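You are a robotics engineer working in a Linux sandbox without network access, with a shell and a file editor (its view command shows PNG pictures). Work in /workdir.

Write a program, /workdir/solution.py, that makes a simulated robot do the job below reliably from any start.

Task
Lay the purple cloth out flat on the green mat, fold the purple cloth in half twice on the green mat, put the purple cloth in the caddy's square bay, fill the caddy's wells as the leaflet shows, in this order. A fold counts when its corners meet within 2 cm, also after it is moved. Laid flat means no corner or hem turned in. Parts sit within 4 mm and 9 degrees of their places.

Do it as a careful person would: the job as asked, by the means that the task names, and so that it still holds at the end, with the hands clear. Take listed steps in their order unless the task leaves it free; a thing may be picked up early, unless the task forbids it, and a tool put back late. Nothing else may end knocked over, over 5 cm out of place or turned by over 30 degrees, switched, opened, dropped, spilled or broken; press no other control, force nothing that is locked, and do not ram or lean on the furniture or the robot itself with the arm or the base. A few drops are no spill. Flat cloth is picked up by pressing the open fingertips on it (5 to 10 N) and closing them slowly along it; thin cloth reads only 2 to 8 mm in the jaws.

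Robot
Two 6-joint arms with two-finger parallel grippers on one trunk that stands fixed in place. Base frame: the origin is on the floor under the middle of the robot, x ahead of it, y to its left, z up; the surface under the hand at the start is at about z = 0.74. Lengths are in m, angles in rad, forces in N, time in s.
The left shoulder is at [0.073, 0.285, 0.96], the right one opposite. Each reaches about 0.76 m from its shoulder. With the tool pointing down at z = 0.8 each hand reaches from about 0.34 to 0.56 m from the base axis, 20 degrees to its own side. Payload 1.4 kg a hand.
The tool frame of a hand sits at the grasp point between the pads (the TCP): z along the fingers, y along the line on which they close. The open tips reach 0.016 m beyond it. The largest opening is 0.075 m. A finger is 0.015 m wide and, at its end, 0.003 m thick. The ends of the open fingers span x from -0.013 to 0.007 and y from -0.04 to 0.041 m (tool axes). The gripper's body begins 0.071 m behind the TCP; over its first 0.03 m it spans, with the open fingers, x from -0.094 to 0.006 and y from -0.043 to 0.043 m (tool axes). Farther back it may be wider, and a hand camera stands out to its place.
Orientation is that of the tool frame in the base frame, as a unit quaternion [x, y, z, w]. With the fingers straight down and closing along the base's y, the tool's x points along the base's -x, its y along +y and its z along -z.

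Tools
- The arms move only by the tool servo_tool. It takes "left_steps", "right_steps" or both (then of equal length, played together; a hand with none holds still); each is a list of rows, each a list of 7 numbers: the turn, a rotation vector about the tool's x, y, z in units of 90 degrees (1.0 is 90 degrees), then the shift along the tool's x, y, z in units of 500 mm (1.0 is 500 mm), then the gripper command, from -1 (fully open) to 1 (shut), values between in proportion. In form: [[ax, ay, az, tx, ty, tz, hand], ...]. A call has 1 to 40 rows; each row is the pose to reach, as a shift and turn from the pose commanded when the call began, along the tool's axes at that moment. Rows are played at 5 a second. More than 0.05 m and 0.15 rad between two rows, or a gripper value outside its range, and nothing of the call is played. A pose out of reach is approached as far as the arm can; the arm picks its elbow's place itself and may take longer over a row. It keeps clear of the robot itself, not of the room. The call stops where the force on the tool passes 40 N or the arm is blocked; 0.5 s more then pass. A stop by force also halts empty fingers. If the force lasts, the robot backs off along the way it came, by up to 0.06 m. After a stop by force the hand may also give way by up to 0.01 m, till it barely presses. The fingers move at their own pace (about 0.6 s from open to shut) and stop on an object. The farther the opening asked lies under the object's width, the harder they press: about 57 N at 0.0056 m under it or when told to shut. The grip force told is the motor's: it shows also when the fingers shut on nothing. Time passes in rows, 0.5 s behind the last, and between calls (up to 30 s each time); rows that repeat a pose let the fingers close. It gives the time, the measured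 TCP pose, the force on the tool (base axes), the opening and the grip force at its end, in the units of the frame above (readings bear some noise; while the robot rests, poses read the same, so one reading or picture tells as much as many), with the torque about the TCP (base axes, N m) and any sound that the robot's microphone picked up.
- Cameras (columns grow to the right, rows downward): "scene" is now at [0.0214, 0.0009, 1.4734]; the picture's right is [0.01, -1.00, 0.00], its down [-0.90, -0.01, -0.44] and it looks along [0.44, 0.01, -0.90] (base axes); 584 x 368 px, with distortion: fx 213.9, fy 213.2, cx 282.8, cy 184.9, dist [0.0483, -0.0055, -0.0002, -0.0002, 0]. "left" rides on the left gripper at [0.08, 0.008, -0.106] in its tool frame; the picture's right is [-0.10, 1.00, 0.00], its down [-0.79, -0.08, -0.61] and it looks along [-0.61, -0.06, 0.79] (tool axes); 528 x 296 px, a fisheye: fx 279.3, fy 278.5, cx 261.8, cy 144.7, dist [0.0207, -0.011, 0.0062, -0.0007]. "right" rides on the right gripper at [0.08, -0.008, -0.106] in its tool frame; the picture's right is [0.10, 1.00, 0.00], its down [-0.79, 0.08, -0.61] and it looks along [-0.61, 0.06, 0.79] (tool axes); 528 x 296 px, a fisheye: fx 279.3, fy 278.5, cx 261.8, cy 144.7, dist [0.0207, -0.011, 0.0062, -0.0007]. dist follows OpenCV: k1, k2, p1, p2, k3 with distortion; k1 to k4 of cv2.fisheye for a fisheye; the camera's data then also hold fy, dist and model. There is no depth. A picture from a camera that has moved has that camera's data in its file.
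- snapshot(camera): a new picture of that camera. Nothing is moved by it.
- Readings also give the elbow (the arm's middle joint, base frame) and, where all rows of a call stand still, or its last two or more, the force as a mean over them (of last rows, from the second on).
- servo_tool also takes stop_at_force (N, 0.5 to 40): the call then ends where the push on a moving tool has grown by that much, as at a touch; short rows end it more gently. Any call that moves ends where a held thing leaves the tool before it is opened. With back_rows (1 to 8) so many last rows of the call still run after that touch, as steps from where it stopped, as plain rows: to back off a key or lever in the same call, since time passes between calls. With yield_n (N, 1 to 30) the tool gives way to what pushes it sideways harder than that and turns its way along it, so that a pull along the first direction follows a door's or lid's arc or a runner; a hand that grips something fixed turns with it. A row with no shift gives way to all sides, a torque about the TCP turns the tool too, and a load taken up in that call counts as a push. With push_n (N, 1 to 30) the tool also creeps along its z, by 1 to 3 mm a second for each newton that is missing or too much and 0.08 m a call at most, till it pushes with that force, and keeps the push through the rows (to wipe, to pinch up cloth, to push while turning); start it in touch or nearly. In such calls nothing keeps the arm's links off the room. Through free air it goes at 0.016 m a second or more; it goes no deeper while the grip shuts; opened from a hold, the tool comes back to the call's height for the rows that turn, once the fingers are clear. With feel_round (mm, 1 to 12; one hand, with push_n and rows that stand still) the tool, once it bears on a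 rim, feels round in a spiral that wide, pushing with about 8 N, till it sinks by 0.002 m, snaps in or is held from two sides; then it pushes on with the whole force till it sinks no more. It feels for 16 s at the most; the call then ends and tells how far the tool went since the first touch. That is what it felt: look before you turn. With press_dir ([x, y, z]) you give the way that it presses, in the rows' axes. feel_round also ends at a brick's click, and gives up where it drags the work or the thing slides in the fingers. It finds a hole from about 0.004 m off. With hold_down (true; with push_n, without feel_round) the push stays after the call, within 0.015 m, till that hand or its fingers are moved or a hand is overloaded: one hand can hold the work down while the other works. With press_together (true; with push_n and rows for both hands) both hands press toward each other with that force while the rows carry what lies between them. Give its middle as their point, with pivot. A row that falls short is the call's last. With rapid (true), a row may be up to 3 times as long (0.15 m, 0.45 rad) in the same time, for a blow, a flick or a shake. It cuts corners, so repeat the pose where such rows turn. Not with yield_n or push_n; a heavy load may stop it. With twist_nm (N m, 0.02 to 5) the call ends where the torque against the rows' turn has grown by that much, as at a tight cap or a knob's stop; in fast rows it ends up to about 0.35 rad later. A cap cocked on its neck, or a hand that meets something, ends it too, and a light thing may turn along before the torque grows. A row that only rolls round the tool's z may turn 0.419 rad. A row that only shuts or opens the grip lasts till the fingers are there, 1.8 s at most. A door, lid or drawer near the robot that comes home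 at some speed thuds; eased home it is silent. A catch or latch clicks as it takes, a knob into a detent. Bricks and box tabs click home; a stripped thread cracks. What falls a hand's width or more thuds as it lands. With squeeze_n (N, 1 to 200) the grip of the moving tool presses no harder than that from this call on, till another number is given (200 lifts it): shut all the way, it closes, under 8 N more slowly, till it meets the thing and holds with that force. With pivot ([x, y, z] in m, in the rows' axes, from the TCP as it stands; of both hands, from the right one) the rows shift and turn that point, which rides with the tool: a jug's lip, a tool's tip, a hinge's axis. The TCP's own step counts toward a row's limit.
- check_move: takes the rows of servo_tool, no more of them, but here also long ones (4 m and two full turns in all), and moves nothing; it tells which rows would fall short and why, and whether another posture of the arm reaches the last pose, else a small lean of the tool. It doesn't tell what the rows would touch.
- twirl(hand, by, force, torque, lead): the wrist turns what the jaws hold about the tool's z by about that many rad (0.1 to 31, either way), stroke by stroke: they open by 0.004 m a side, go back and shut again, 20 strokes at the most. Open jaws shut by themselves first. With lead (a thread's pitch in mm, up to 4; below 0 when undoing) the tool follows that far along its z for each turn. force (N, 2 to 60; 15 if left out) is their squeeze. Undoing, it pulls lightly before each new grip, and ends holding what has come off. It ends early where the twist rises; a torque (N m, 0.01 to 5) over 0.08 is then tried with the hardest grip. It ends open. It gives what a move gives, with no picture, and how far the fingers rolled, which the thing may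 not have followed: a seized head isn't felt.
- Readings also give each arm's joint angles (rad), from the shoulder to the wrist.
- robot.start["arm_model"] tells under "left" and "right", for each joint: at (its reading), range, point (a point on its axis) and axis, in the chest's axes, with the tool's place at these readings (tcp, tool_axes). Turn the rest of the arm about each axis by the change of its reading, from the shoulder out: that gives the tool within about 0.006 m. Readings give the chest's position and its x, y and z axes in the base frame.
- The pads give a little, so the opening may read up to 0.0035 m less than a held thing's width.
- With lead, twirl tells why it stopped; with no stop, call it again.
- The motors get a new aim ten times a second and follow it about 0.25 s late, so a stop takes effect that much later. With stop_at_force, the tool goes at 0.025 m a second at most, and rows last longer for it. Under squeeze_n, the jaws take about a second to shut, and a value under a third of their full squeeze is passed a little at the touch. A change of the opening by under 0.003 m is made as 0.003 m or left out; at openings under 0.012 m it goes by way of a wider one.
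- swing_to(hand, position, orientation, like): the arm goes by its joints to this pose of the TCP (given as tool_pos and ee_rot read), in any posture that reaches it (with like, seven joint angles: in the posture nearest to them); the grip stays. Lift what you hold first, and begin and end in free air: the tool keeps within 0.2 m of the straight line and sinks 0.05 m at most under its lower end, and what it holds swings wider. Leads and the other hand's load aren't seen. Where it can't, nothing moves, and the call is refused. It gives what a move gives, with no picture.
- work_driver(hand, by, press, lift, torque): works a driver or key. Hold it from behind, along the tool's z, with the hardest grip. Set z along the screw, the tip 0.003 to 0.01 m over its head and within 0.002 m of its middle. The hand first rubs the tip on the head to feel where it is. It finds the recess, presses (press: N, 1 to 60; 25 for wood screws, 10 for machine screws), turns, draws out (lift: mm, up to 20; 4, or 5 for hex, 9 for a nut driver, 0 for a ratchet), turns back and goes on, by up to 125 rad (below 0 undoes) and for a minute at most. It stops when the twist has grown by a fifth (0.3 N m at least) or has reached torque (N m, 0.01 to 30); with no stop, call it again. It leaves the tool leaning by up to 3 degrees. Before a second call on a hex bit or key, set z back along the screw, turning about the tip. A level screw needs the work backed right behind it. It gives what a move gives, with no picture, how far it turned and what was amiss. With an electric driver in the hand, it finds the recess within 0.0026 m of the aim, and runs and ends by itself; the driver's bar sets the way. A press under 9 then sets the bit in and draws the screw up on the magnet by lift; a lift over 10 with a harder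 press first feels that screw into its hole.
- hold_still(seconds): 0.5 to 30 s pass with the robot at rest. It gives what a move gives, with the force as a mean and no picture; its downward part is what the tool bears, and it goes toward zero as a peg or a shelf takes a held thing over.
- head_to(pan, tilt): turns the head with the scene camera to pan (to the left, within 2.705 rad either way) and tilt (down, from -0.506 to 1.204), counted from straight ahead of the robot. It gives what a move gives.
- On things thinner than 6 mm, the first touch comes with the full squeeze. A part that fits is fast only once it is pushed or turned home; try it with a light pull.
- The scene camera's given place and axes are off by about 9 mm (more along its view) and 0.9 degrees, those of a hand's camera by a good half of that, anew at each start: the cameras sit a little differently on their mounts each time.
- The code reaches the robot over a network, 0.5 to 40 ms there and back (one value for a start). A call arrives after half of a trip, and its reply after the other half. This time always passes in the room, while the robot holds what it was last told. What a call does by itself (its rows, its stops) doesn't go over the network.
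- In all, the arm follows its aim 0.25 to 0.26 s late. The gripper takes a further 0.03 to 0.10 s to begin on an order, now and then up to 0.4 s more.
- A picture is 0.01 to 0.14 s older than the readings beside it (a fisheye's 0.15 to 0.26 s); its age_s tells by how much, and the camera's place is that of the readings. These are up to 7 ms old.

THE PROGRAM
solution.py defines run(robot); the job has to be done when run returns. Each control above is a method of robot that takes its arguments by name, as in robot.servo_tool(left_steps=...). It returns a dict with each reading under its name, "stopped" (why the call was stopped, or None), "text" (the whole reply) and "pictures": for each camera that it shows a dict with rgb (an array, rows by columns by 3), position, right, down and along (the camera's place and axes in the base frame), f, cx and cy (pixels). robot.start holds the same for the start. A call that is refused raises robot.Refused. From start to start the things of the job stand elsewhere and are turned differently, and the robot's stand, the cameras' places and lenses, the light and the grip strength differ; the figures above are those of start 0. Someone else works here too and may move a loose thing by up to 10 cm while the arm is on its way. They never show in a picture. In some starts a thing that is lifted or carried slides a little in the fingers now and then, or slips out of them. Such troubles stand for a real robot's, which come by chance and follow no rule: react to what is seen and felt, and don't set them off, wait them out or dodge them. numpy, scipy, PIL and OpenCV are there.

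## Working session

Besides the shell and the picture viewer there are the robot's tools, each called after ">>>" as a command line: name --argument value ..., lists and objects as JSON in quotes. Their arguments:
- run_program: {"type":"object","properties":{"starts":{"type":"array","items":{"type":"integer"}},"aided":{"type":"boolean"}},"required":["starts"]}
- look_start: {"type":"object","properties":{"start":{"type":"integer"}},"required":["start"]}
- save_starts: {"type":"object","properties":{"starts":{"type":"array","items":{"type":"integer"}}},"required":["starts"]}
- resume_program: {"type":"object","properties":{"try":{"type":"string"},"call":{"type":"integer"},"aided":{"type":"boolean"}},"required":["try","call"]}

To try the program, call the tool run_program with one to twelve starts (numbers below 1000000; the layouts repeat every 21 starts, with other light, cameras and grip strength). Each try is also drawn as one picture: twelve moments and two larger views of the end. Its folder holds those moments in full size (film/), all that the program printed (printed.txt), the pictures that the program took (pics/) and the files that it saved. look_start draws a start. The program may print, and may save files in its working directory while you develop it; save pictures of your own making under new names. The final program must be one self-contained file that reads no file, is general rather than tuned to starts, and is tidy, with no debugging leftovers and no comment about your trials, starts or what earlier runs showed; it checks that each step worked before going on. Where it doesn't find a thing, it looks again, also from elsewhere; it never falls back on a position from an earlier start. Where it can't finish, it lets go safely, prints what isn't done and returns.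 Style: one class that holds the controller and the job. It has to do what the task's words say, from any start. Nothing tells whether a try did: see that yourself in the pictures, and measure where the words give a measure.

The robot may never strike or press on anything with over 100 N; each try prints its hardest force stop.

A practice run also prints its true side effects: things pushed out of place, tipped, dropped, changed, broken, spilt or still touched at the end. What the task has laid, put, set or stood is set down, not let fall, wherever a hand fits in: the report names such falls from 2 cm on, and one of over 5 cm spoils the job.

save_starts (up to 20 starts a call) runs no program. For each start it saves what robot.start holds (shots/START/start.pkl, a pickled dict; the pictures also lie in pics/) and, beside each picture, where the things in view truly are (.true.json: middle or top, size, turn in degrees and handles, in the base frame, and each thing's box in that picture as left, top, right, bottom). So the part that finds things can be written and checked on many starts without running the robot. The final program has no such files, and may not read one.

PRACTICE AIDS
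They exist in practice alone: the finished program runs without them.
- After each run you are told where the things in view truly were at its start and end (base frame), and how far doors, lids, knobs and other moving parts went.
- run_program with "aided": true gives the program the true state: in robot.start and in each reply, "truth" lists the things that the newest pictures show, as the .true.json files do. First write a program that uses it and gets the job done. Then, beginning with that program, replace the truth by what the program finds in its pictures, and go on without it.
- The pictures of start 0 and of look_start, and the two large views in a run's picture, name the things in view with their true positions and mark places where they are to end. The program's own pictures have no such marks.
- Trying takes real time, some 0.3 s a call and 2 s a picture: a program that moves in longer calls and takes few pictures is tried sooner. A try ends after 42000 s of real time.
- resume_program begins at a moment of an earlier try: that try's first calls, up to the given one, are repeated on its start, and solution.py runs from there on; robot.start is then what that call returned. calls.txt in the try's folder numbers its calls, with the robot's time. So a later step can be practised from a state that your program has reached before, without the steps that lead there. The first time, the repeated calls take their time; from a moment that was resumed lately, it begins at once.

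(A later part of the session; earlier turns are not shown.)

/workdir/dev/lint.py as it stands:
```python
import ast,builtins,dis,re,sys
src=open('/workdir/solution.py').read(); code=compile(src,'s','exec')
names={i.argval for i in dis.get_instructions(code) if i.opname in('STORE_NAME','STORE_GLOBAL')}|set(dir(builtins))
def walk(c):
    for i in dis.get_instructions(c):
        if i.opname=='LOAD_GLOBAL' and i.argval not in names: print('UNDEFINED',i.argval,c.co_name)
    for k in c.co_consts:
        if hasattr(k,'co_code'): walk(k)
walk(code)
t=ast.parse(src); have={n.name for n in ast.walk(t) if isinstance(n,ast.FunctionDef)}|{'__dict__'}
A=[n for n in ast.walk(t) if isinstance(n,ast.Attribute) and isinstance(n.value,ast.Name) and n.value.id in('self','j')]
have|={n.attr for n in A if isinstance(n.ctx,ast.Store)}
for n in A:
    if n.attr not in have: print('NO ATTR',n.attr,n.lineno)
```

```bash
cd /workdir && wc -l src/*.py && cat src/p0_head.py && cat src/p4_cloth.py
```

```text
   100 src/p0_head.py
   257 src/p1_geo.py
   413 src/p2_vis.py
   350 src/p3_ctl.py
   102 src/p3z_world.py
   491 src/p4_cloth.py
   303 src/p5_parts.py
    32 src/p6_job.py
     4 src/tail.py
  2052 total
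"""Lay the purple cloth flat, fold it twice, stow it in the caddy and fill the caddy's wells.

The green mat anchors the frame in which everything is measured. Each hand picture is
registered on the edges of the mat and the caddy, and these registrations keep a model of
each arm's errors up to date, so that all goals can be given as true poses.
"""
from collections import namedtuple
from contextlib import contextmanager, suppress
from functools import lru_cache
from itertools import combinations, product
from types import SimpleNamespace

import cv2
import numpy as np
from scipy.optimize import least_squares
from scipy.spatial.distance import cdist
from scipy.spatial.transform import Rotation

# ---- The robot -------------------------------------------------------------------------
SIDE = {"left": 1, "right": -1}
JOINT_RANGE = np.array([[-2.583, 3.019], [-1.536, 2.059], [0.035, 3.054],
                        [-1.536, 1.536], [0.035, 3.107], [-2.059, 2.059]])
JOINT_LAG = np.array([0.005, 0.016, 0.012, 0.007, 0.007, 0.006])
MOST_ROLL = 1.92
UPPER_ARM, FOREARM, WRIST_DROP = 0.264, np.array([0.245, 0.0, 0.06]), 0.074
WRIST_TO_TCP = np.array([0.0439, 0.0, 0.1663])
DOWN = np.diag([-1.0, 1.0, -1.0])
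UP = np.array([0.0, 0.0, 1.0])
FULL_OPENING = 0.075
TIP = np.array([0.0, 0.0, 0.016])
# Outline of the finger on the +y side as the hand camera sees it; y counts from its pad.
FINGER = np.array([[0.0082, 0.0221, -0.0532], [0.0072, 0.0071, -0.0141], [0.0054, 0.0033, 0.016],
                   [0.0046, 0.0007, 0.016], [-0.0052, 0.0006, 0.016], [-0.0166, 0.0003, 0.0004],
                   [-0.0393, 0.0008, -0.0276]])
# Balls round the wrist, the gripper, its camera and its fingers: place in the tool frame and radius.
HAND_BALLS = np.array([[-0.045, 0, -0.167, 0.055], [-0.042, 0, -0.068, 0.08], [0.082, 0, -0.118, 0.04], [-0.017, 0, -0.003, 0.052]])
SHOULDER_PLATE = ([-1, -0.42, 0.8], [0.146, 0.42, 0.845])
# Spread of an arm's errors: joint zeros, sag of joints 2 to 5, base place and tilt, tool place and tilt.
ARM_SPREAD = np.array([0.02, 0.03, 0.03, 0.04, 0.04, 0.04, 0.003, 0.003, 0.015, 0.015,
                       0.02, 0.02, 0.01, 0.012, 0.015, 0.02, 0.002, 0.002, 0.003, 0.007, 0.007, 0.007])

# ---- The things of the job -------------------------------------------------------------
TABLE_Z, MAT_Z, MAT_HALF = 0.74, 0.741, 0.22
# The caddy's own frame: x away from the robot, y from the wells towards the square bay.
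CADDY_HALF = np.array([0.0965, 0.1575])
BAY_MIDDLE, BAY_HALF, BAY_Z, WALL_Z = np.array([0.0, 0.061]), 0.0925, 0.745, 0.77
BLOCK_Z, WELL_Z = 0.766, 0.746
WELLS = np.array([[-0.060, -0.0665, 0.026], [0.002, -0.0665, 0.023], [0.060, -0.0665, 0.020],
                  [-0.068, -0.1265, 0.012], [-0.027, -0.1265, 0.014], [0.018, -0.1265, 0.016],
                  [0.066, -0.1265, 0.018]])
# The hands keep out of the room behind the caddy, where the leaflet leans.
LEAFLET_ROOM = ([0.135, -0.3, 0], [1, 0.3, 1.02])
# The parts in the leaflet's order. For shares of the height, `profile` gives the share of the radius, `band` the
# edges of a label, and `looks` the logarithms of red and blue over green and the brightness beside the table's.
Part = namedtuple("Part", "name step well radius height profile band looks")
TIN = (0, 0.91), (0.04, 0.97), (0.72, 0.97), (0.74, 1), (0.96, 1), (1, 0.94)
BOTTLE = (0, 0.9), (0.02, 1), (0.72, 1), (0.82, 0.58), (0.98, 0.58), (1, 0.52)
BRUSH = (0, 0.88), (0.02, 1), (0.6, 1), (0.62, 0.93), (0.74, 0.86), (0.98, 0.98), (1, 0.9)
PARTS = (
    Part("chrome paste tin", 1, 1, 0.022, 0.040, TIN, (), ((0.4, 0.7, 0, 0.22), (0.7, 0.8, 0, 0.22), (1, 0.75, 0.03, 0.5))),
    Part("wax tin", 1, 0, 0.025, 0.040, TIN, (), ((0.4, 0.17, -0.4, 0.28), (0.7, 0.17, -0.45, 0.28), (1, 0.17, -0.35, 0.62))),
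    Part("alloy polish bottle", 2, 2, 0.019, 0.085, BOTTLE, (0.46, 0.6),
         ((0.12, 0, -0.02, 0.55), (0.36, 0, -0.02, 0.67), (0.53, 0, -0.02, 0.34), (0.68, 0, 0, 0.75), (0.9, 0, 0, 0.85), (1, 0, 0, 1.3))),
    Part("spoke brush", 3, 4, 0.013, 0.075, BRUSH, (0.61, 0.74),
         ((0.15, 0.22, -0.36, 0.33), (0.48, 0.22, -0.36, 0.36), (0.88, 0.04, -0.03, 0.2), (1, 0.06, -0.04, 0.34))),
    Part("touch-up paint bottle", 3, 3, 0.011, 0.060, BOTTLE, (0.44, 0.7),
         ((0.15, 0, -0.03, 0.22), (0.56, 0, 0, 0.55), (0.85, 0, 0, 0.2), (1, 0, 0, 0.33))),
    Part("saddle soap bottle", 4, 6, 0.017, 0.080, BOTTLE, (0.24, 0.41),
         ((0.12, -0.3, -0.22, 0.27), (0.32, -0.05, -0.05, 0.5), (0.52, -0.4, -0.28, 0.3), (0.68, -0.4, -0.28, 0.32),
          (0.9, -0.48, -0.32, 0.3), (1, -0.4, -0.26, 0.52))),
    Part("visor spray bottle", 4, 5, 0.015, 0.090, BOTTLE, (0.24, 0.4),
         ((0.12, -0.22, 0.33, 0.3), (0.32, -0.03, 0.05, 0.55), (0.52, -0.28, 0.42, 0.36), (0.68, -0.3, 0.44, 0.37),
          (0.9, -0.4, 0.52, 0.33), (1, -0.3, 0.46, 0.54))))
CLOTH_SIDE, CLOTH_Z, STRIP_Z, STACK_Z, RAISED_Z = 0.30, 0.745, 0.747, 0.755, 0.763
# A part is tilted by this angle as it enters its well.
DIP = 0.13
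# The least x at which an upright hand can pinch a hem beside the robot's shoulder plate.
NEAREST_CORNER = (0.28, 0.32, 0.39, 0.45), (0.22, 0.25, 0.25, 0.215)
# In a bite at the cloth's edge, the outer fingertip comes down this far beside it.
OUTSIDE = 0.011
CORNER_BITE, STRIP_BITE = 0.021, 0.029
# A bite at a corner takes up this much of the cloth's length.
PLEAT = {"left": 0.013, "right": 0.023}
SPLAY = 0.1
# In the second fold, the fingers take the end of the strip this far from its corners.
STRIP_GRIP = 0.062
STACK_BITE, STACK_TILT, STOW_OPENING = 0.027, 0.15, 0.046
# The folded cloth is drawn by a spot this far from the middle of its edge, away from the stiff closed corner.
STOW_ASIDE = -0.01
# It trails as if it ran on an axle this far behind the fingers.
TOWED_LENGTH = 0.1
# In the first fold, the hands start to lay the hanging cloth down this far before the middle of its place.
STRIP_START = 0.155
# A corner of the cloth's outline as seen from `eye`; `share` tells how much of a disc round it is cloth.
Corner = namedtuple("Corner", "point outward share eye")


class Trouble(Exception):
    """A step did not work out."""


    # ---- Handling the cloth ------------------------------------------------------------
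    def survey_cloth(self):
        """The cloth's outline as the head sees it with the hands out of the way."""
        self.park()
        for pan in (0.0, 0.5, -0.5):
            shape = cloth_shape(self.scene(pan), self.mat, np.arange(-0.36, 0.36, 0.002),
                                np.arange(-0.72, 0.4, 0.002), CLOTH_Z)
            if shape is not None and shape.area > 0.005:
                return shape
        raise Trouble("the purple cloth is not to be seen")

    def hover(self, goals, opening, rise=0.06):
        """Brings the hands over their poses from above."""
        self.rise(*goals, z=0.86)
        self.swing({hand: self.reach(hand, at_height(tip, 0.9), axes) for hand, (tip, axes) in goals.items()},
                   dict.fromkeys(goals, opening))
        self.follow({hand: [(tip + rise * UP, axes)] for hand, (tip, axes) in goals.items()}, adapt=True)

    def touch_down(self, goals, force, clear):
        """Lines the fingertips up `clear` over their poses, and sets them down with this force."""
        above = {hand: (tip + clear * UP, axes) for hand, (tip, axes) in goals.items()}
        self.follow({hand: [pose] for hand, pose in above.items()}, 0.012)
        self.settle({hand: pose[0] for hand, pose in above.items()}, 0.002)
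        self.follow({hand: [pose] for hand, pose in goals.items()}, 0.01)
        if force:
            self.press(goals, force)

    def plan_bite(self, hand, edge, closing, depth, tilt, flipped, best_lean=0.0):
        """The pose with one fingertip beside the cloth's edge and the other this deep on it, leaning only sideways."""
        options = []
        for lean, swivel in product(np.arange(-0.8, 0.96, 0.05), (0, 0.15, -0.15, 0.3, -0.3)):
            axes = jaw_axes(closing + swivel, tilt, lean, flipped)
            inner = at_height(edge + depth * towards(closing), MAT_Z + 0.005 * abs(axes[2, 0]) + np.tan(tilt) * (depth + OUTSIDE) / 2)
            options.append((abs(lean - best_lean) + 1.5 * abs(swivel), [(inner - (depth + OUTSIDE) / 2 * towards(closing + swivel), axes)]))
        return self.choose(hand, options, (depth + OUTSIDE) / np.cos(tilt))[0][0]

    def bite(self, goals, closing, depth, lead=0.012):
        """Pins the cloth with the inner fingertips and slowly brings the outer ones up to them. Gives the pinned spots.

        The soft arms are led into the cloth by `lead`, so that the outer fingertips slide and the inner ones stay.
        """
        self.grip(dict.fromkeys(goals, depth + OUTSIDE))
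        self.touch_down(goals, 7.0, 0.018)
        pinned = {}
        for _ in range(3):
            shares = np.r_[np.linspace(0, 1, 2 + int(max(map(self.width, goals)) / 0.007)), 1]
            commands = {}
            for hand in goals:
                tip, axes = self.pose(hand)
                slide = self.width(hand) / 2 * axes[:, 1] * np.sign(axes[:, 1] @ towards(closing))
                pinned.setdefault(hand, tip + slide)
                point, axes, _ = forward(hand, self.command[hand])
                commands[hand] = [inverse(hand, (point + share * slide * [1, 1, 0] + lead * towards(closing), axes))[0] for share in shares]
            if self.play(commands, {hand: self.width(hand) * (1 - shares) for hand in goals}, squeeze_n=20):
                break
            self.opening.update({hand: self.width(hand) for hand in goals})
            self.press(goals)
        self.grip(dict.fromkeys(goals, 0.0), squeeze_n=200)
        return pinned

    def left_behind(self, hand, edge, closing, depth):
        """Whether a layer of the cloth still lies on the mat between `edge` and this depth."""
        view = self.look(hand)
        pixels = project(view, grid((*edge[:2], closing), np.linspace(depth / 2, depth, 8), np.linspace(-0.008, 0.008, 5), CLOTH_Z))
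        return (sample(view.purple, pixels) * (1 - sample(view.hidden, pixels, 1))).mean() > 0.4

    def holds_cloth(self, hand):
        return self.opening[hand] == 0 and self.width(hand) > 0.0008

    def carry(self, routes, step=0.02):
        done = self.follow(routes, step, adapt=True)
        if not all(self.holds_cloth(hand) for hand in routes):
            raise Trouble("the cloth slipped out of the fingers")
        if not done and any(np.linalg.norm(self.pose(hand)[0] - route[-1][0]) > 0.04 for hand, route in routes.items()):
            raise Trouble("an arm was held up while it carried the cloth")

    def put_down_cloth(self):
        """Lays whatever the hands still hold of the cloth out on the mat and lets go."""
        holding = [hand for hand in SIDE if self.holds_cloth(hand)]
        empty = [hand for hand in SIDE if hand not in holding]
        if empty:
            self.grip({hand: max(0.03, self.opening[hand]) for hand in empty})
            self.park(*empty)
        if holding:
            routes = {}
            for hand in holding:
                tip, axes = self.pose(hand)
                y = 0.12 * SIDE[hand] * (len(holding) - 1)
                stops = [[0.1, y, tip[2]], [-0.12, y, 0.765]] if tip[2] > 0.82 else [local(at_height(tip, 0.76), self.sheet)]
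                routes[hand] = [(place(stop, self.sheet), axes) for stop in stops]
            self.follow(routes, 0.02, adapt=True)
            self.grip({hand: 0.03 for hand in holding}, 3)
            self.park(*holding)

    @contextmanager
    def handling_cloth(self):
        """Frees the hands if the step within fails, so that another can be tried."""
        try:
            yield
        except Trouble as trouble:
            print(f"Trying again, as {trouble}.")
            self.put_down_cloth()

    # ---- Laying the cloth flat ---------------------------------------------------------
    def touchdown(self, sheet):
        """The farthest place (x and y in `sheet`) from which the hands can start to draw the hanging cloth down."""
        spots = np.array(list(product(np.arange(0, 0.221, 0.005), (0, -0.02, -0.04, 0.02, 0.04), [0])))
        fine = local(place(spots, sheet), self.mat)[:, 0] < np.where(spots[:, 1] < 0, 0.19, 0.235)
        for hand, side in SIDE.items():
            fine &= np.linalg.norm((place(spots + [0.018, 0.138 * side, 0], sheet) - arm_base(hand))[:, :2], axis=1) < 0.775
        return spots[np.argmax(fine + np.minimum(spots[:, 0], 0.19) + 0.1 * spots[:, 0] - 0.3 * np.abs(spots[:, 1])), :2]

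    def best_place(self, half, strains):
        """The frame on the mat, for a cloth of these half sides, at which the strains that it gives are least."""
        frames = [np.r_[place([x, y, 0], self.mat)[:2], self.mat[2] + yaw]
                  for x, y, yaw in product(np.linspace(-0.11, 0.11, 21), np.linspace(-0.055, 0.055, 11), np.linspace(-0.3, 0.3, 7))
                  if (np.abs(about_z(yaw)[:2, :2]) @ half + np.abs([x, y])).max() < MAT_HALF - 0.0145]
        return min(frames, key=lambda frame: np.sum(np.maximum(strains(frame), 0) ** 2) + 0.05 * np.sum((frame - self.mat) ** 2))

    def sheet_strains(self, frame):
        """What makes it hard for the arms to lay the open cloth here, and to take it up again."""
        near = {hand: place([-0.15, 0.15 * side, 0], frame) for hand, side in SIDE.items()}
        run_up, aside = self.touchdown(frame)
        return [0.21 - run_up, 8 * (0.17 - run_up), 0.5 * abs(aside), distance("right", near["right"]) - 0.48,
                *(weight * (least - point[0]) for point in near.values() for weight, least in ((0.4, 0.3), (8, 0.2)))]

    def strip_strains(self, frame):
        """What makes it hard for the arms to lay the cloth here in the first fold, and to fold it again."""
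        start = place([[-STRIP_START, -0.15, 0], [-STRIP_START, 0.15, 0]], frame)
        return [10 * (0.195 - start[:, 0].min()), 5 * (-0.24 - local(start, self.mat)[:, 0].min()),
                2 * (distance("left", place([0, -0.14, 0], frame)) - 0.43), distance("right", place([0, -0.14, 0], frame)) - 0.55]

    def lies_open(self, shape):
        """Whether the cloth lies in one layer, with its near hem stretched out."""
        seen = cloth_box(shape, self.sheet[2])[2]
        return shape.area > 0.82 * CLOTH_SIDE ** 2 and np.linalg.norm(seen[1] - seen[0]) > 0.9 * CLOTH_SIDE

    def lies_flat(self, shape):
        corners = cloth_box(shape, self.sheet[2])[2]
        sides = np.linalg.norm(corners - np.roll(corners, 1, 0), axis=1)
        diagonals = np.linalg.norm(corners[:2] - corners[2:], axis=1) / np.sqrt(2)
        # A corner under the robot's shoulder plate is seen cut off.
        least = 0.915 if corners[:, 0].min() > 0.195 else 0.88
< truncated lines 256-367 >
...cing), facing), flipped

    def carry_hem(self, hold, frame, stations, slack=-0.001):
        """Carries the hem's middle through stations: x and z in `frame`, the hands' tilt, and y if it is not 0."""
        routes = {hand: [(place([x, sum(y) - slack * SIDE[hand], z] + spot, frame), jaw_axes(frame[2], tilt, SPLAY * SIDE[hand], flipped))
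                         for x, z, tilt, *y in stations] for hand, (spot, flipped) in hold.items()}
        self.carry(routes)
        return {hand: route[-1][0] for hand, route in routes.items()}

    def make_room(self, pivot):
        """Leans the left hand, and swings its corner about the hem's other end, till the right arm can pass."""
        tip, axes = self.pose("left")
        line = towards(bearing("right", pivot))
        share = np.clip((0.21 - (tip - pivot) @ np.cross(UP, line)) / 0.08, 0, 1)
        if share > 0.2:
            goal = at_height(pivot + about_z(-0.16 * share) @ (tip - pivot) * 0.98, tip[2] + 0.03)
            self.carry({"left": [(tip + 0.025 * UP, axes), (goal, turn(-0.4 * share * line) @ axes)]})

    def take_free_hem(self, hem):
        """Takes the crumpled cloth by the ends of one hem. Gives how the hands hold it, and the hem's frame."""
        facing, hold, corners = heading(hem["left"].point - hem["right"].point) - np.pi / 2, {}, {}
        for hand in SIDE:
            offset, *hold[hand] = self.take_corner(hand, hem[hand], facing)
            if hand == "left":
                self.make_room(hem["right"].point)
            corners[hand] = self.pose(hand)[0] - offset
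        return hold, hem_frame(corners)

    def take_near_hem(self, shape):
        """Takes the open cloth by its near corners. Gives how the hands hold it, and the hem's frame."""
        seen = cloth_box(self.draw_away(shape), self.sheet[2])[2]
        corners = {"right": seen[0], "left": seen[1]}
        facing = hem_frame(corners)[2]
        flips = {hand: better_flipped(hand, (corners[hand], facing)) for hand in SIDE}

        def bites():
            return {hand: self.plan_bite(hand, corners[hand] - 0.011 * towards(facing + side * np.pi / 2),
                                         facing, CORNER_BITE, 0.1, flips[hand], SPLAY * side) for hand, side in SIDE.items()}

        self.hover(bites(), FULL_OPENING)
        corners = {hand: corner_near(self.look(hand), corners[hand], towards(facing + side * 0.75 * np.pi)).point
                   for hand, side in SIDE.items()}
        pinned = self.bite(bites(), facing, CORNER_BITE, 0.005)
        spots = {hand: hem_spot(hand, pinned[hand] - corners[hand], facing) * [0, 1, 0] + [PLEAT[hand], 0, 0] for hand in SIDE}
        return {hand: (spots[hand], flips[hand]) for hand in SIDE}, hem_frame(corners)

    def spread(self, hold, start):
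        """Lifts the cloth by one hem till it hangs open, and draws it down onto the mat."""
        sheet = self.sheet
        start[2] = sheet[2] + wrap(start[2] - sheet[2])
        for gone, turned, z, tilt in ((0.15, 0.15, 0.86, 0.1), (0.5, 0.55, 0.97, 0.4), (1, 1, 1.07, 0.4)):
            self.carry_hem(hold, start + (sheet - start) * [gone, gone, turned], [(0, z, tilt)], 0.005)
        run_up, aside = self.touchdown(sheet)
        self.carry_hem(hold, sheet, [(run_up, 1.045, 0.8, aside)])
        self.reply = self.robot.hold_still(seconds=1.0)
        righting = np.interp(place([-0.15, -0.15, 0], sheet)[0], (0.26, 0.3), (0.6, 0.4))
        tips = self.carry_hem(hold, sheet, [(run_up - share * (run_up + 0.146), z, 0.8 - righting * share, aside * max(1 - share / 0.8, 0))
                                            for share, z in ((0.3, 0.995), (0.57, 0.94), (0.79, 0.87), (0.92, 0.81), (1, 0.753))])
        self.settle({hand: tip + 0.008 * SIDE[hand] * towards(sheet[2] + np.pi / 2) for hand, tip in tips.items()}, 0.003, 1)
        self.grip({hand: 0.03 for hand in SIDE}, 3)

    # ---- Folding and stowing -----------------------------------------------------------
    def fold_first(self, hold, start):
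        """Lifts the near hem, lays the hanging cloth down from its other hem and brings the hems together."""
        strip = self.best_place([0.085, 0.155], self.strip_strains)
        frame = np.r_[place([-STRIP_START, 0, 0], strip)[:2], strip[2]]
        self.carry_hem(hold, start, [(0, 0.8, 0.3)], 0.003)
        self.carry_hem(hold, frame, [(0.11, 1.05, 0.3), (0, 1.045, 0.3)])
        self.reply = self.robot.hold_still(seconds=1.0)
        self.carry_hem(hold, frame, [(0.115, 0.99, 0.2), (0.225, 0.935, 0.2), (0.235, 0.89, 0.2), (0.17, 0.86, 0.3)])
        hem = hem_frame({hand: outer_corner(self.look(hand), place([0.06, 0.15 * side, CLOTH_Z], frame), frame[2], side)
                         for hand, side in SIDE.items()})
        # The upper layer is laid to the left by half of what it gains as the inner one of the next fold.
        hold = {hand: (spot + [0, 0.013 + 0.0015 * SIDE[hand], 0], flipped) for hand, (spot, flipped) in hold.items()}
        self.settle(self.carry_hem(hold, hem, [(0.068, 0.818, 0.4), (0.025, 0.778, 0.4), (0, 0.758, 0.4)]), 0.002, 2)
        self.grip({hand: 0.025 for hand in SIDE}, 2)
        self.folds = 1

    def bite_strip(self, hand, shape):
        """Takes both layers at the strip's right end. Gives the bitten edge, the pinned spot, the near corners and the flip."""
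        strip, _, seen = cloth_box(shape, self.mat[2])
        closing, ends = strip[2] + np.pi / 2, {}
        flipped = better_flipped(hand, ((seen[0] + seen[3]) / 2, closing), ((seen[1] + seen[2]) / 2, closing))
        for end, corner in (("left", seen[1]), ("right", seen[0])):
            self.hover({hand: (corner - 0.005 * towards(strip[2]), jaw_axes(closing, 0, 0, flipped))}, FULL_OPENING, rise=0.08)
            ends[end] = outer_corner(self.look(hand), at_height(corner, STRIP_Z), strip[2], SIDE[end])
        closing = heading(ends["left"] - ends["right"])
        edge = at_height(ends["right"] + STRIP_GRIP * towards(closing - np.pi / 2), CLOTH_Z)
        self.follow({hand: [(edge + 0.05 * UP, jaw_axes(closing, 0.1, 0, flipped))]}, adapt=True)
        edge = edge_near(self.look(hand), edge, closing)
        pose = self.plan_bite(hand, edge, closing, STRIP_BITE, 0.1, flipped)
        return edge, self.bite({hand: pose}, closing, STRIP_BITE, 0.021)[hand], ends, flipped

    def tow_strip(self, hand, raised, end, move):
        """Draws the strip along by its raised end. Gives the frame of its other end, moved as that is seen to move."""
        (tip, axes), outlines = raised, []
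        taut = tip - 0.066 * towards(end[2] + np.pi / 2) - 0.045 * UP
        for moved, route in ((0, []), (move, [(taut, axes), (taut + move, axes)])):
            self.carry({hand: route + [(tip + moved, about_z(0.3) @ axes)]}, 0.015)
            outlines.append(cloth_near(self.look(hand), place([0.075, -0.03, STRIP_Z], end) + moved, 0.13).edge)
        before = local(outlines[0], end)
        before = before[before[:, 1] > -0.06]
        return least_squares(lambda frame: cdist(place(before, frame), outlines[1]).min(1), end + move,
                             loss="soft_l1", f_scale=0.001, x_scale=[0.01, 0.01, 0.1]).x

    def plan_strip_move(self, strip):
        """The move over the mat that brings the strip's middle as near to the right arm as it needs it."""
        crease = place([[0, 0, 0], [0.08, 0, 0], [0.16, 0, 0]], strip)
        moves = [about_z(strip[2]) @ [-slope * length, -length, 0] for slope, length in product((0, 0.1, 0.2), np.arange(0.04, 0.25, 0.005))]
        moves = [move for move in moves if (local(crease + move, self.mat)[:, :2] + MAT_HALF > [0.022, 0.018]).all()]
        return min([np.zeros(3)] + moves, key=lambda move: max(distance("right", crease[1] + move), 0.54) + 0.3 * np.linalg.norm(move))

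    def fold_second(self, shape):
        """Lays the strip's right end over onto its left end, where the right hand will reach the fold."""
        hand = "left"
        edge, start, ends, flipped = self.bite_strip(hand, shape)
        strip = hem_frame(ends)
        end = np.r_[ends["left"][:2], strip[2]]
        first, span = local(start, end), 0.0035 - 2 * local(start, strip)[1]

        def route():
            # It ends sideways, which draws the drooping corners out to their full length.
            return [(place(first + [aside, share * span, height], end), jaw_axes(end[2] + np.pi / 2, tilt, 0, flipped))
                    for aside, share, height, tilt in ((0, 0, 0.008, 0.1), (0, 0.135, 0.065, 0.1), (0, 0.31, 0.118, -0.05),
                                                       (0, 0.55, 0.134, -0.4), (-0.008, 0.8, 0.1, -0.85), (-0.026, 0.97, 0.055, -1.1),
                                                       (-0.014, 1.03, 0.026, -1.1), (0, 1.04, 0.018, -1.1))]

        self.lift_layers(hand, route()[:3], edge, strip[2] + np.pi / 2, 0.024)
        move = self.plan_strip_move(strip)
        if move.any():
            end = self.tow_strip(hand, route()[2], end, move)
        self.folds = 2
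        self.carry({hand: route()[3:]})
        self.settle({hand: route()[-1][0]}, 0.002, 2)
        self.slip_out(hand, 0.03)

    def slip_out(self, hand, opening):
        """Lets go of the cloth and draws the fingers back along themselves."""
        self.grip({hand: opening}, 3)
        tip, axes = self.pose(hand)
        self.follow({hand: [(tip - 0.04 * axes[:, 2], axes)]}, 0.015, adapt=True)

    def lift_layers(self, hand, route, edge, closing, depth):
        """Lifts the pinched layers along `route`, and lays them back if one of them stays on the mat."""
        self.carry({hand: route[1:]})
        if self.left_behind(hand, edge, closing, depth):
            self.carry({hand: route[-2::-1]})
            self.grip({hand: 0.03}, 3)
            raise Trouble("the fingers missed a layer of the cloth")

    def plan_towing(self, hand, middle, closing, depth=STACK_BITE):
        """The pose in which the hand takes the folded cloth's edge near its middle, and a route that keeps that edge level."""
        bay, aside = np.r_[place(at_height(BAY_MIDDLE, 0), self.caddy)[:2], self.caddy[2]], 0
        if hand == "left":
            end, oversteer, heights = [-0.07, 0.225, 0], 0, ((0.225, 0.26), (0.76, 0.768))
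        else:
            end, oversteer = [0, -0.054, 0], 0.5 * (distance(hand, bay) < 0.6)
            heights = (-0.055, -0.025, 0.04, 0.14, 0.26), (0.77, 0.786, 0.8, 0.8, 0.772)
        lean = np.interp(max(distance(hand, middle), distance(hand, place(end, bay))), (0.45, 0.61), (0, 0.55))
        flipped = better_flipped(hand, (middle, closing), (place(end, bay), bay[2] + np.pi / 2))
        for _ in range(2):
            edge, goal = middle + aside * towards(closing - np.pi / 2), np.add(end, [aside, 0, 0])
            pose = self.plan_bite(hand, edge, closing, depth, STACK_TILT, flipped, lean)
            # Leaning fingers bear on the raised fold short of their tips, and it is to trail from its balance point.
            aside = STOW_ASIDE - 0.018 * pose[1][:, 2] @ towards(closing - np.pi / 2) / pose[1][2, 2]
        square = about_z(-closing - wrap(heading(pose[1][:, 1]) - closing, np.pi)) @ pose[1]
        grips = [(abs(roll) + tilt + 25 * lift, lift, about_x(roll) @ about_y(tilt) @ square)
                 for roll, tilt, lift in product(np.arange(-0.8, 0.81, 0.04), (-0.1, 0.05, 0.2, 0.35), (0, 0.006, 0.012, 0.018))]
        return pose, [self.choose(hand, [(cost, [(place([x, y, np.interp(y, *heights) + lift], bay), about_z(bay[2] + trailing) @ axes)])
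                                         for cost, lift, axes in grips], STOW_OPENING, room=(-1, 0.008))[0][0]
                      for x, y, trailing in towing_track(local(edge + depth * towards(closing), bay), closing - bay[2], goal, oversteer)]

    def stow(self, shape):
        """Draws the folded cloth by its closed edge into the bay, or first to where the right hand reaches it."""
        stack, size, _ = cloth_box(shape, self.mat[2])
        edge = place([0, -size[1] / 2, STACK_Z], stack)
        hand = "left"
        with suppress(Trouble):
            self.plan_towing("right", edge, stack[2] + np.pi / 2)
            hand = "right"
        self.swing({hand: self.viewpoint(hand, edge, 0.28)}, {hand: FULL_OPENING})
        seen = cloth_box(cloth_near(self.look(hand), at_height(stack, STACK_Z), 0.15), stack[2])[2]
        edge, closing = (seen[0] + seen[3]) / 2, heading(seen[3] - seen[0]) + np.pi / 2
        depth = STACK_BITE
        for tries_left in (2, 1, 0):
            self.hover({hand: self.plan_towing(hand, edge, closing, depth)[0]}, FULL_OPENING)
            pose, route = self.plan_towing(hand, edge_near(self.look(hand), edge, closing), closing, depth)
            pinned = self.bite({hand: pose}, closing, depth, 0.018)[hand]
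            # Jaws that hold fewer or more than the four layers would draw them apart.
            if 0.0058 < self.width(hand) < 0.0105 or not tries_left:
                break
            depth += 0.005 * np.sign(0.008 - self.width(hand))
            self.slip_out(hand, 0.03)
        self.carry({hand: [(at_height(pinned, 0.765), pose[1])] + route}, 0.015)
        self.settle({hand: route[-1][0]}, 0.003, 1)
        self.slip_out(hand, STOW_OPENING)

    def looks_folded(self, shape):
        """Whether the outline is that of the cloth after the folds that were made."""
        size = cloth_box(shape, self.mat[2])[1]
        return (self.folds > 0 and np.abs(size - [0.165, 0.3 if self.folds == 1 else 0.165]).max() < 0.035
                and shape.area > (0.9 - 0.1 * self.folds) * size.prod())

    def lies_in_bay(self, shape):
        return np.abs(local(shape.middle, self.caddy)[:2] - BAY_MIDDLE).max() < 0.03

    def lay_flat(self):
        """Spreads the cloth till it is seen to lie flat on the mat. Gives its outline."""
        for _ in range(7):
            shape = self.survey_cloth()
            if self.lies_flat(shape):
                return shape
            with self.handling_cloth():
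                self.spread(*self.take_near_hem(shape) if self.lies_open(shape) else self.take_free_hem(self.choose_hem(shape)))
        raise Trouble("the cloth could not be laid flat")

    def pack_cloth(self):
        """Lays, folds and stows the cloth, each time going on from the state in which it is seen."""
        shape = self.lay_flat()
        for _ in range(10):
            if self.folds == 2 and self.lies_in_bay(shape):
                return
            if not self.looks_folded(shape):
                self.folds = 0
                if not self.lies_open(shape):
                    shape = self.lay_flat()
            with self.handling_cloth():
                if self.folds == 0:
                    self.fold_first(*self.take_near_hem(shape))
                elif self.folds == 1:
                    self.fold_second(shape)
                else:
                    self.stow(shape)
            shape = self.survey_cloth()
        raise Trouble("the cloth could not be folded and stowed")
```

```bash
cd /workdir && cat src/p6_job.py && cat mk.sh dd.sh d3.sh && ls dev | tr '\n' ' '
```

```text
    # ---- The job -----------------------------------------------------------------------
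    def get_bearings(self):
        self.park()
        self.find_mat()
        for hand in SIDE:
            self.calibrate(hand)
            self.park(hand)
        self.survey_table()
        self.sheet = self.best_place([CLOTH_SIDE / 2] * 2, self.sheet_strains)

    def let_go(self):
        """Sets down whatever the hands still hold, and takes them out of the way."""
        for part in list(self.held):
            tip, axes = self.carrying_pose(part, spot_under(part, self.poses[part]), self.pose("right")[1])
            self.rise("right")
            self.follow({"right": [(at_height(tip, 0.9), axes), (tip, axes)]}, 0.015, adapt=True)
            self.release_part(part)
        self.put_down_cloth()

    def work(self):
        """Does the steps in their order, and says which of them are not done."""
        steps = [(self.get_bearings, "finding the things"), (self.pack_cloth, "folding and stowing the cloth"),
                 (self.fill_wells, "filling the wells")]
        try:
            while steps:
                steps[0][0]()
                del steps[0]
        except (Trouble, self.robot.Refused) as trouble:
            print(f"Not done: {', '.join(name for _, name in steps)} ({trouble}).")
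        with suppress(Trouble, self.robot.Refused):
            self.let_go()
#!/bin/bash
# usage: mk.sh [experiment file]
cd /workdir
if [ -n "$1" ]; then cat src/p*.py dev/devtools.py "$@" > solution.py; else cat src/p*.py src/tail.py > solution.py; fi
python3 -m py_compile solution.py
python3 dev/lint.py
#!/bin/bash
cd /workdir; for d in $(ls -dt runs/*_start* | head -$(( $1>14?14:$1 )) | tac); do echo -n "${d:5:3}s${d#*start} "; grep -v "MARK\|^cad" $d/dbg.txt | tr '\n' ';' | cut -c1-${2:-300}; done; date +%T
#!/bin/bash
cd /workdir; python3 - "$@" <<'P'
import sys,glob,os,re
for d in sorted(glob.glob('runs/*_start*'),key=os.path.getmtime)[-int(sys.argv[1]):]:
    t=open(d+'/dbg.txt').read().replace('the ','').replace(' bottle',''); a,_,b=t.partition('PARTS')
    a=';'.join(l.strip() for l in a.split('\n') if l.strip() and not re.match('cad|WRONG|MARK',l))
    dips=len(re.findall(r'^n\d+\(',b,re.M))
    b=';'.join(l.strip() for l in b.split('\n') if l.strip() and not re.match(r'cad|WRONG|#|l\d|n\d|-?\d|OK|CADDY',l))
    print(d[5:].replace('_start','s'),a[:620],'|| dips',dips,b[:330].replace('MARK end ','@'))
P
L.py base.py ca.py cl.py count.txt devtools.py e1.py e10.py e11.py e12.py e13.py e14.py e15.py e16.py e2.py e20.py e21.py e22.py e23.py e24.py e25.py e26.py e27.py e28.py e29.py e3.py e30.py e31.py e32.py e33.py e34.py e35.py e36.py e4.py e40.py e41.py e42.py e43.py e44.py e45.py e46.py e47.py e48.py e49.py e5.py e50.py e51.py e52.py e53.py e54.py e55.py e56.py e57.py e58.py e59.py e6.py e60.py e61.py e62.py e63.py e64.py e65.py e66.py e67.py e7.py e8.py e9.py ed.py em.py fing.py fing2.py full.py geo.py half.py kin0.py lag.py lay.py lib.py lint.py mont.py old_p4_cloth.txt p4_with_tugs.py.txt pa.py reg.py rows.npy run.txt show.py sight.pkl t1.py t10.py t11.py t12.py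 t13.py t14.py t15.py t16.py t2.py t20.py t21.py t22.py t23.py t24.py t25.py t26.py t27.py t28.py t29.py t3.py t30.py t31.py t32.py t33.py t34.py t35.py t36.py t37.py t38.py t39.py t4.py t40.py t41.py t42.py t43.py t44.py t45.py t46.py t47.py t5.py t50.py t51.py t52.py t53.py t54.py t55.py t56.py t57.py t58.py t59.py t6.py t60.py t61.py t62.py t63.py t64.py t65.py t66.py t67.py t68.py t69.py t7.py t70.py t71.py t72.py t73.py t74.py t75.py t76.py t77.py t78.py t79.py t8.py t80.py t81.py t82.py t83.py t84.py t85.py t86.py t9.py variant.txt vis.py x.py 
```

```bash
cd /workdir && sed -n 150,272p src/p4_cloth.py
```

```text
        for _ in range(2):
            sheet, _, seen = cloth_box(shape, self.sheet[2])
            side, near, far = min((1, seen[1], seen[2]), (-1, seen[0], seen[3]), key=lambda entry: entry[1][0])
            lacking = np.interp(abs(near[1]), *NEAREST_CORNER) - near[0]
            if lacking < 0:
                break
            edge, closing = far + 0.012 * unit(near - far), sheet[2] - side * np.pi / 2
            hand, shift = min(SIDE, key=lambda hand: distance(hand, edge)), min(lacking + 0.035, 0.085) * towards(sheet[2] - 0.1 * side)
            goal = {hand: self.plan_bite(hand, edge, closing, CORNER_BITE, 0.1, better_flipped(hand, (edge, closing)))}
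            self.hover(goal, FULL_OPENING)
            pinned, axes = self.bite(goal, closing, CORNER_BITE)[hand], goal[hand][1]
            self.carry({hand: [(pinned + 0.015 * UP, axes), (pinned + 0.008 * UP + shift, axes)]}, 0.012)
            self.grip({hand: 0.025}, 2)
            shape = self.survey_cloth()
        return shape

    def choose_hem(self, shape):
        """The corners, for the right and the left hand, that most likely end one free hem."""
        options = []
        for pair in combinations(shape.corners, 2):
            right, left = sorted(pair, key=lambda corner: corner.point @ towards(self.mat[2] + 2.0))
            length = np.linalg.norm(right.point - left.point)
            if abs(length / CLOTH_SIDE - 0.96) < 0.1 and max(distance("right", right.point), distance("left", left.point)) < 0.72:
                shadow = hem_shadow(shape.view, right.point, left.point)
                height = RAISED_Z if shadow > 0.28 else CLOTH_Z
                options.append((shadow - 2 * (right.share + left.share),
                                {"right": corner_at(right, height), "left": corner_at(left, height)}))
        if not options:
            raise Trouble("no free hem of the cloth is to be seen")
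        return max(options, key=lambda option: option[0])[1]

    def inspect_corner(self, hand, corner):
        """The corner as the hand sees it from over the cloth, where it stands out against the table."""
        sight = towards(heading(corner.point - corner.eye)) + 0.7 * corner.outward
        roll = np.clip(wrap(heading(sight) - bearing(hand, corner.point)), -1.4, 1.4)
        self.rise(hand)
        self.swing({hand: self.viewpoint(hand, corner.point, 0.24, roll)}, {hand: FULL_OPENING})
        return corner_near(self.look(hand), corner.point, corner.outward).point

    def plan_scoop(self, hand, point, inward, flipped):
        """The fingertips' way for slipping one finger under a raised corner."""
        options = []
        for swivel, tilt, lean, flip in product((0, -0.25, -0.5, 0.25), (0.7, 0.55, 0.85, 1.0), np.arange(-0.6, 0.61, 0.15), (0, 1)):
            way, end = towards(inward + swivel), point + (0.025 - 0.008 * abs(lean)) * towards(inward) + 0.01 * abs(lean) * UP
            axes = jaw_axes(inward + swivel, tilt, lean, flip)
            middle = 0.015 * axes[:, 1] * np.sign(axes[:, 1] @ way)
            poses = [(end - back * way + lift * UP + middle, axes) for back, lift in
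                     ((0.036, 0.012), (0.036, -0.01), (0.008, -0.01), (0.006, 0.001))]
            room = self.clearance(poses[1], 0.03)[1]
            options.append((np.hypot(swivel, tilt - 0.7) + 2.5 * abs(lean) + 60 * max(0.015 - room, 0) + (flip != flipped), poses, flip))
        return self.choose(hand, options, 0.03, room=(-1, 0.002))

    def plan_nip(self, hand, tip, closing, flipped):
        """The most upright pose in which the hand can come down on `tip`."""
        options = []
        for swivel, lean, aside, flip in product((0, 0.2, -0.2, 0.4, -0.4), np.arange(0, 1.1, 0.05), (0, 0.5, -0.5, 1, -1), (0, 1)):
            axes = turn(lean * towards(bearing(hand, tip) + aside - np.pi / 2)) @ jaw_axes(closing + swivel, 0, 0, flip)
            options.append((abs(swivel) + lean + abs(axes[2, 1]) + 0.3 * (flip != flipped), [(tip, axes), (tip + 0.05 * UP, axes)], flip))
        return self.choose(hand, options, 0.04)

    def scoop_corner(self, hand, poses):
        """Slips one finger under a corner that lies on other layers, higher or lower till the jaws hold that layer alone."""
        self.hover({hand: poses[0]}, 0.03, rise=0.03)
        self.look(hand)
        lift = 0
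        for _ in range(3):
            self.follow({hand: poses[:1]}, 0.012)
            self.settle({hand: poses[0][0]}, 0.002)
            self.follow({hand: [(tip + lift * UP, axes) for tip, axes in poses[1:]]}, 0.006)
            self.grip({hand: 0.0}, 4, squeeze_n=200)
            if self.holds_cloth(hand) and self.width(hand) < 0.004:
                return
            lift += 0.005 if self.holds_cloth(hand) else -0.004
            self.grip({hand: 0.03}, 3)
        self.follow({hand: poses[:1]}, 0.012)

    def nip_corner(self, hand, pose, raised):
        """Takes a corner from above, with the fingers centred on the cloth's tip if that stands up."""
        tip, axes = pose
        self.hover({hand: pose}, 0.042)
        view, offsets = self.look(hand), np.outer(np.arange(-0.03, 0.031, 0.001), unit(axes[:, 1] * [1, 1, 0]))
        across = sample(view.purple, project(view, tip + 0.01 * UP + offsets))
        if across.sum() < 6:
            raise Trouble("a corner of the cloth is not where it was expected")
        tip = tip + raised * across @ offsets / across.sum()
        self.touch_down({hand: (tip, axes)}, 0 if raised else 7.0, 0.028)
        self.grip({hand: 0.0}, 4, squeeze_n=200)

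    def take_corner(self, hand, corner, facing):
        """Takes hold of a hem's corner. Gives the fingertips' offset from it, their spot on the hem and the hand's flip."""
        inward, closing, drawn_in = {"left": (-1.2, 0.2, 0.024), "right": (0.7, 0.5, -0.01)}[hand]
        point = self.inspect_corner(hand, corner)
        raised = point[2] > CLOTH_Z + 0.005
        flipped = better_flipped(hand, (point, facing + closing), (place([-0.13, 0.14 * SIDE[hand], 0], self.sheet), self.sheet[2]))
        if raised and hand == "right":
            with suppress(Trouble):
                poses, flipped = self.plan_scoop(hand, point, facing + closing, flipped)
                self.scoop_corner(hand, poses)
                offset = self.pose(hand)[0] - point
        if not self.holds_cloth(hand):
            offset = (0.012 if raised else 0.017) * towards(facing + inward)
            tip = at_height(point + offset, RAISED_Z - 0.016 if raised else MAT_Z)
            poses, flipped = self.plan_nip(hand, tip, facing + closing, flipped)
            self.nip_corner(hand, poses[0], raised)
        if not self.holds_cloth(hand):
            raise Trouble(f"the {hand} hand missed its corner of the cloth")
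        return offset, hem_spot(hand, offset + drawn_in * towards(facing), facing), flipped

    def carry_hem(self, hold, frame, stations, slack=-0.001):
        """Carries the hem's middle through stations: x and z in `frame`, the hands' tilt, and y if it is not 0."""
        routes = {hand: [(place([x, sum(y) - slack * SIDE[hand], z] + spot, frame), jaw_axes(frame[2], tilt, SPLAY * SIDE[hand], flipped))
                         for x, z, tilt, *y in stations] for hand, (spot, flipped) in hold.items()}
        self.carry(routes)
        return {hand: route[-1][0] for hand, route in routes.items()}

    def make_room(self, pivot):
        """Leans the left hand, and swings its corner about the hem's other end, till the right arm can pass."""
        tip, axes = self.pose("left")
        line = towards(bearing("right", pivot))
        share = np.clip((0.21 - (tip - pivot) @ np.cross(UP, line)) / 0.08, 0, 1)
        if share > 0.2:
            goal = at_height(pivot + about_z(-0.16 * share) @ (tip - pivot) * 0.98, tip[2] + 0.03)
            self.carry({"left": [(tip + 0.025 * UP, axes), (goal, turn(-0.4 * share * line) @ axes)]})
```

```bash
cd /workdir && cat dev/cl.py dev/half.py dev/e60.py dev/e65.py; cat dev/ed.py
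```

```text
import glob
def M(j,x,y,z=.742): return place([x,y,z],j.mat)
def mm(j,P): return np.round(local(P,j.mat)*1e3).astype(int).tolist()
def rep(j,h,tag=''):
    R=j.pose(h)[1]
    D(tag,h,'tip',mm(j,j.pose(h)[0]),'w %.1f'%(1e3*j.width(h)),'F',j.reply[h+'_force'],'y_z %.2f x_z %.2f'%(R[2,1],R[2,0]),'n',j.robot.n)
def variant(): return eval(open('/workdir/dev/variant.txt').read())
def back(j,run,tag):
    restore(j,f'/workdir/runs/{run}/state_{tag}.pkl')
    for e in pickle.load(open(f'/workdir/runs/{run}/log.pkl','rb')): j.robot.truth.update({t['name']:t for t in e['truth'] or [] if 'cloth' not in t['name'] and t['name'] not in j.robot.truth})
def tc(j,tag):
    c=j.robot.truth['purple cloth']; P=np.round(local(c['own_corners'],true_mat(j))*1e3).astype(int)
    D(tag,P.tolist(),'open',c['lies_open'],'top',c['top_z']); return P
def hook(name,before=None,after=None):
    f=getattr(Packer,name)
    def g(j,*a,**k):
        if before: before(j,*a,**k)
        r=f(j,*a,**k)
        if after: after(j,r,*a,**k)
        return r
    setattr(Packer,name,g)
def who(): return [f.name for f in traceback.extract_stack() if f.name not in('g','<lambda>','who','look','scene','<dictcomp>','<listcomp>')][-1]
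hook('look',after=lambda j,v,h,*a,**k: keep(j,v,who()+' '+h[0]+str(j.robot.n)))
hook('scene',after=lambda j,v,*a,**k: keep(j,v,'scene'+str(j.robot.n)))
def nextv():
    V=variant(); n=int(open('/workdir/dev/count.txt').read()); open('/workdir/dev/count.txt','w').write(str(n+1)); D(V[n%len(V)].get('n',n)); return V[n%len(V)]
def gaps(j,tag):
    c=j.robot.truth['purple cloth']; P=np.round(local(c['own_corners'],true_mat(j))*1e3).astype(int)[:,:2]
    if tag=='f1': D(tag,'A-D',*(P[0]-P[3]),'B-C',*(P[1]-P[2]),'top',c['top_z'])
    else: D(tag,'C',*P[2],'A',*(P[0]-P[2]),'B',*(P[1]-P[2]),'D',*(P[3]-P[2]),'MAX',round(cdist(P,P).max()),'top',c['top_z'])
FULL=False
hook('plan_towing',after=lambda j,r,h,*a: setattr(j,'pt',h[0]+'%.1f'%r[0][1][2,0]))
hook('stow',after=lambda j,r,*a: D(j.pt))
_g=Packer.grip
def g2(j,o,*a,**k):
    r=_g(j,o,*a,**k); n=traceback.extract_stack()[-2].name
    if n in('scoop_corner','nip_corner') and 0 in o.values(): D(n[0]+'%.1f'%(1e3*j.width(list(o)[0])))
    return r
Packer.grip=g2
hook('bite',after=lambda j,r,g,*a,**k: D('w'+'/'.join('%.1f'%(1e3*j.width(h)) for h in g)))
def experiment(j):
    if j.reply['t']>1:
        V=nextv(); globals().update(V.get('G',{})); back(j,*V['at']); j.folds=V.get('folds',j.folds); lf=j.lay_flat; j.lay_flat=lambda: (setattr(j,'lay_flat',lf),j.survey_cloth())[1]
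    else: begin(j)
    j.pack_cloth(); D("C"+ii(local(TT(j)[2],j.caddy)[:2]-BAY_MIDDLE),j.robot.truth["purple cloth"]["top_z"])
    if FULL: D('PARTS'); mark(j,'parts'); j.fill_wells(); j.survey_cloth()
def step(j,t):
    j.snapshot('scene'); T=TT(j); T=T-T[2]
    if t: d=np.round(1e3*(T-j.T9)@about_z(j.mat[2])).astype(int); D(t,*['%d/%d'%tuple(d[i,:2]) for i in(0,1,3)])
    j.T9=T
hook('bite',before=lambda j,*a: j.folds==2 and step(j,''),after=lambda j,*a: j.folds==2 and step(j,'b'))
hook('slip_out',before=lambda j,h,o: o==STOW_OPENING and step(j,'t'))
import glob
def sub(*pairs):
    for a,b in zip(pairs[::2],pairs[1::2]):
        hit=[f for f in glob.glob('/workdir/src/*.py') if a in open(f).read()]
        if not hit: print('MISSING:',a[:70])
        for f in hit: s=open(f).read(); open(f,'w').write(s.replace(a,b))
def cut(a,z,b):
    hit=[f for f in glob.glob('/workdir/src/*.py') if a in open(f).read()]
    assert len(hit)==1,(a,hit); s=open(hit[0]).read(); i=s.index(a); k=s.index(z,i+1) if z else len(s)
    open(hit[0],'w').write(s[:i]+b+s[k:])
import re
def swap(name,new):
    for p in glob.glob('/workdir/src/*.py'):
        s=open(p).read(); m=re.search(r'^    def %s\(.*?(?=\n    def |\n    @|\n    # ----|\Z)'%name,s,re.S|re.M)
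        if m: open(p,'w').write(s[:m.start()]+new+s[m.end()+(0 if new else 1):]); return
    print('MISSING',name)
```

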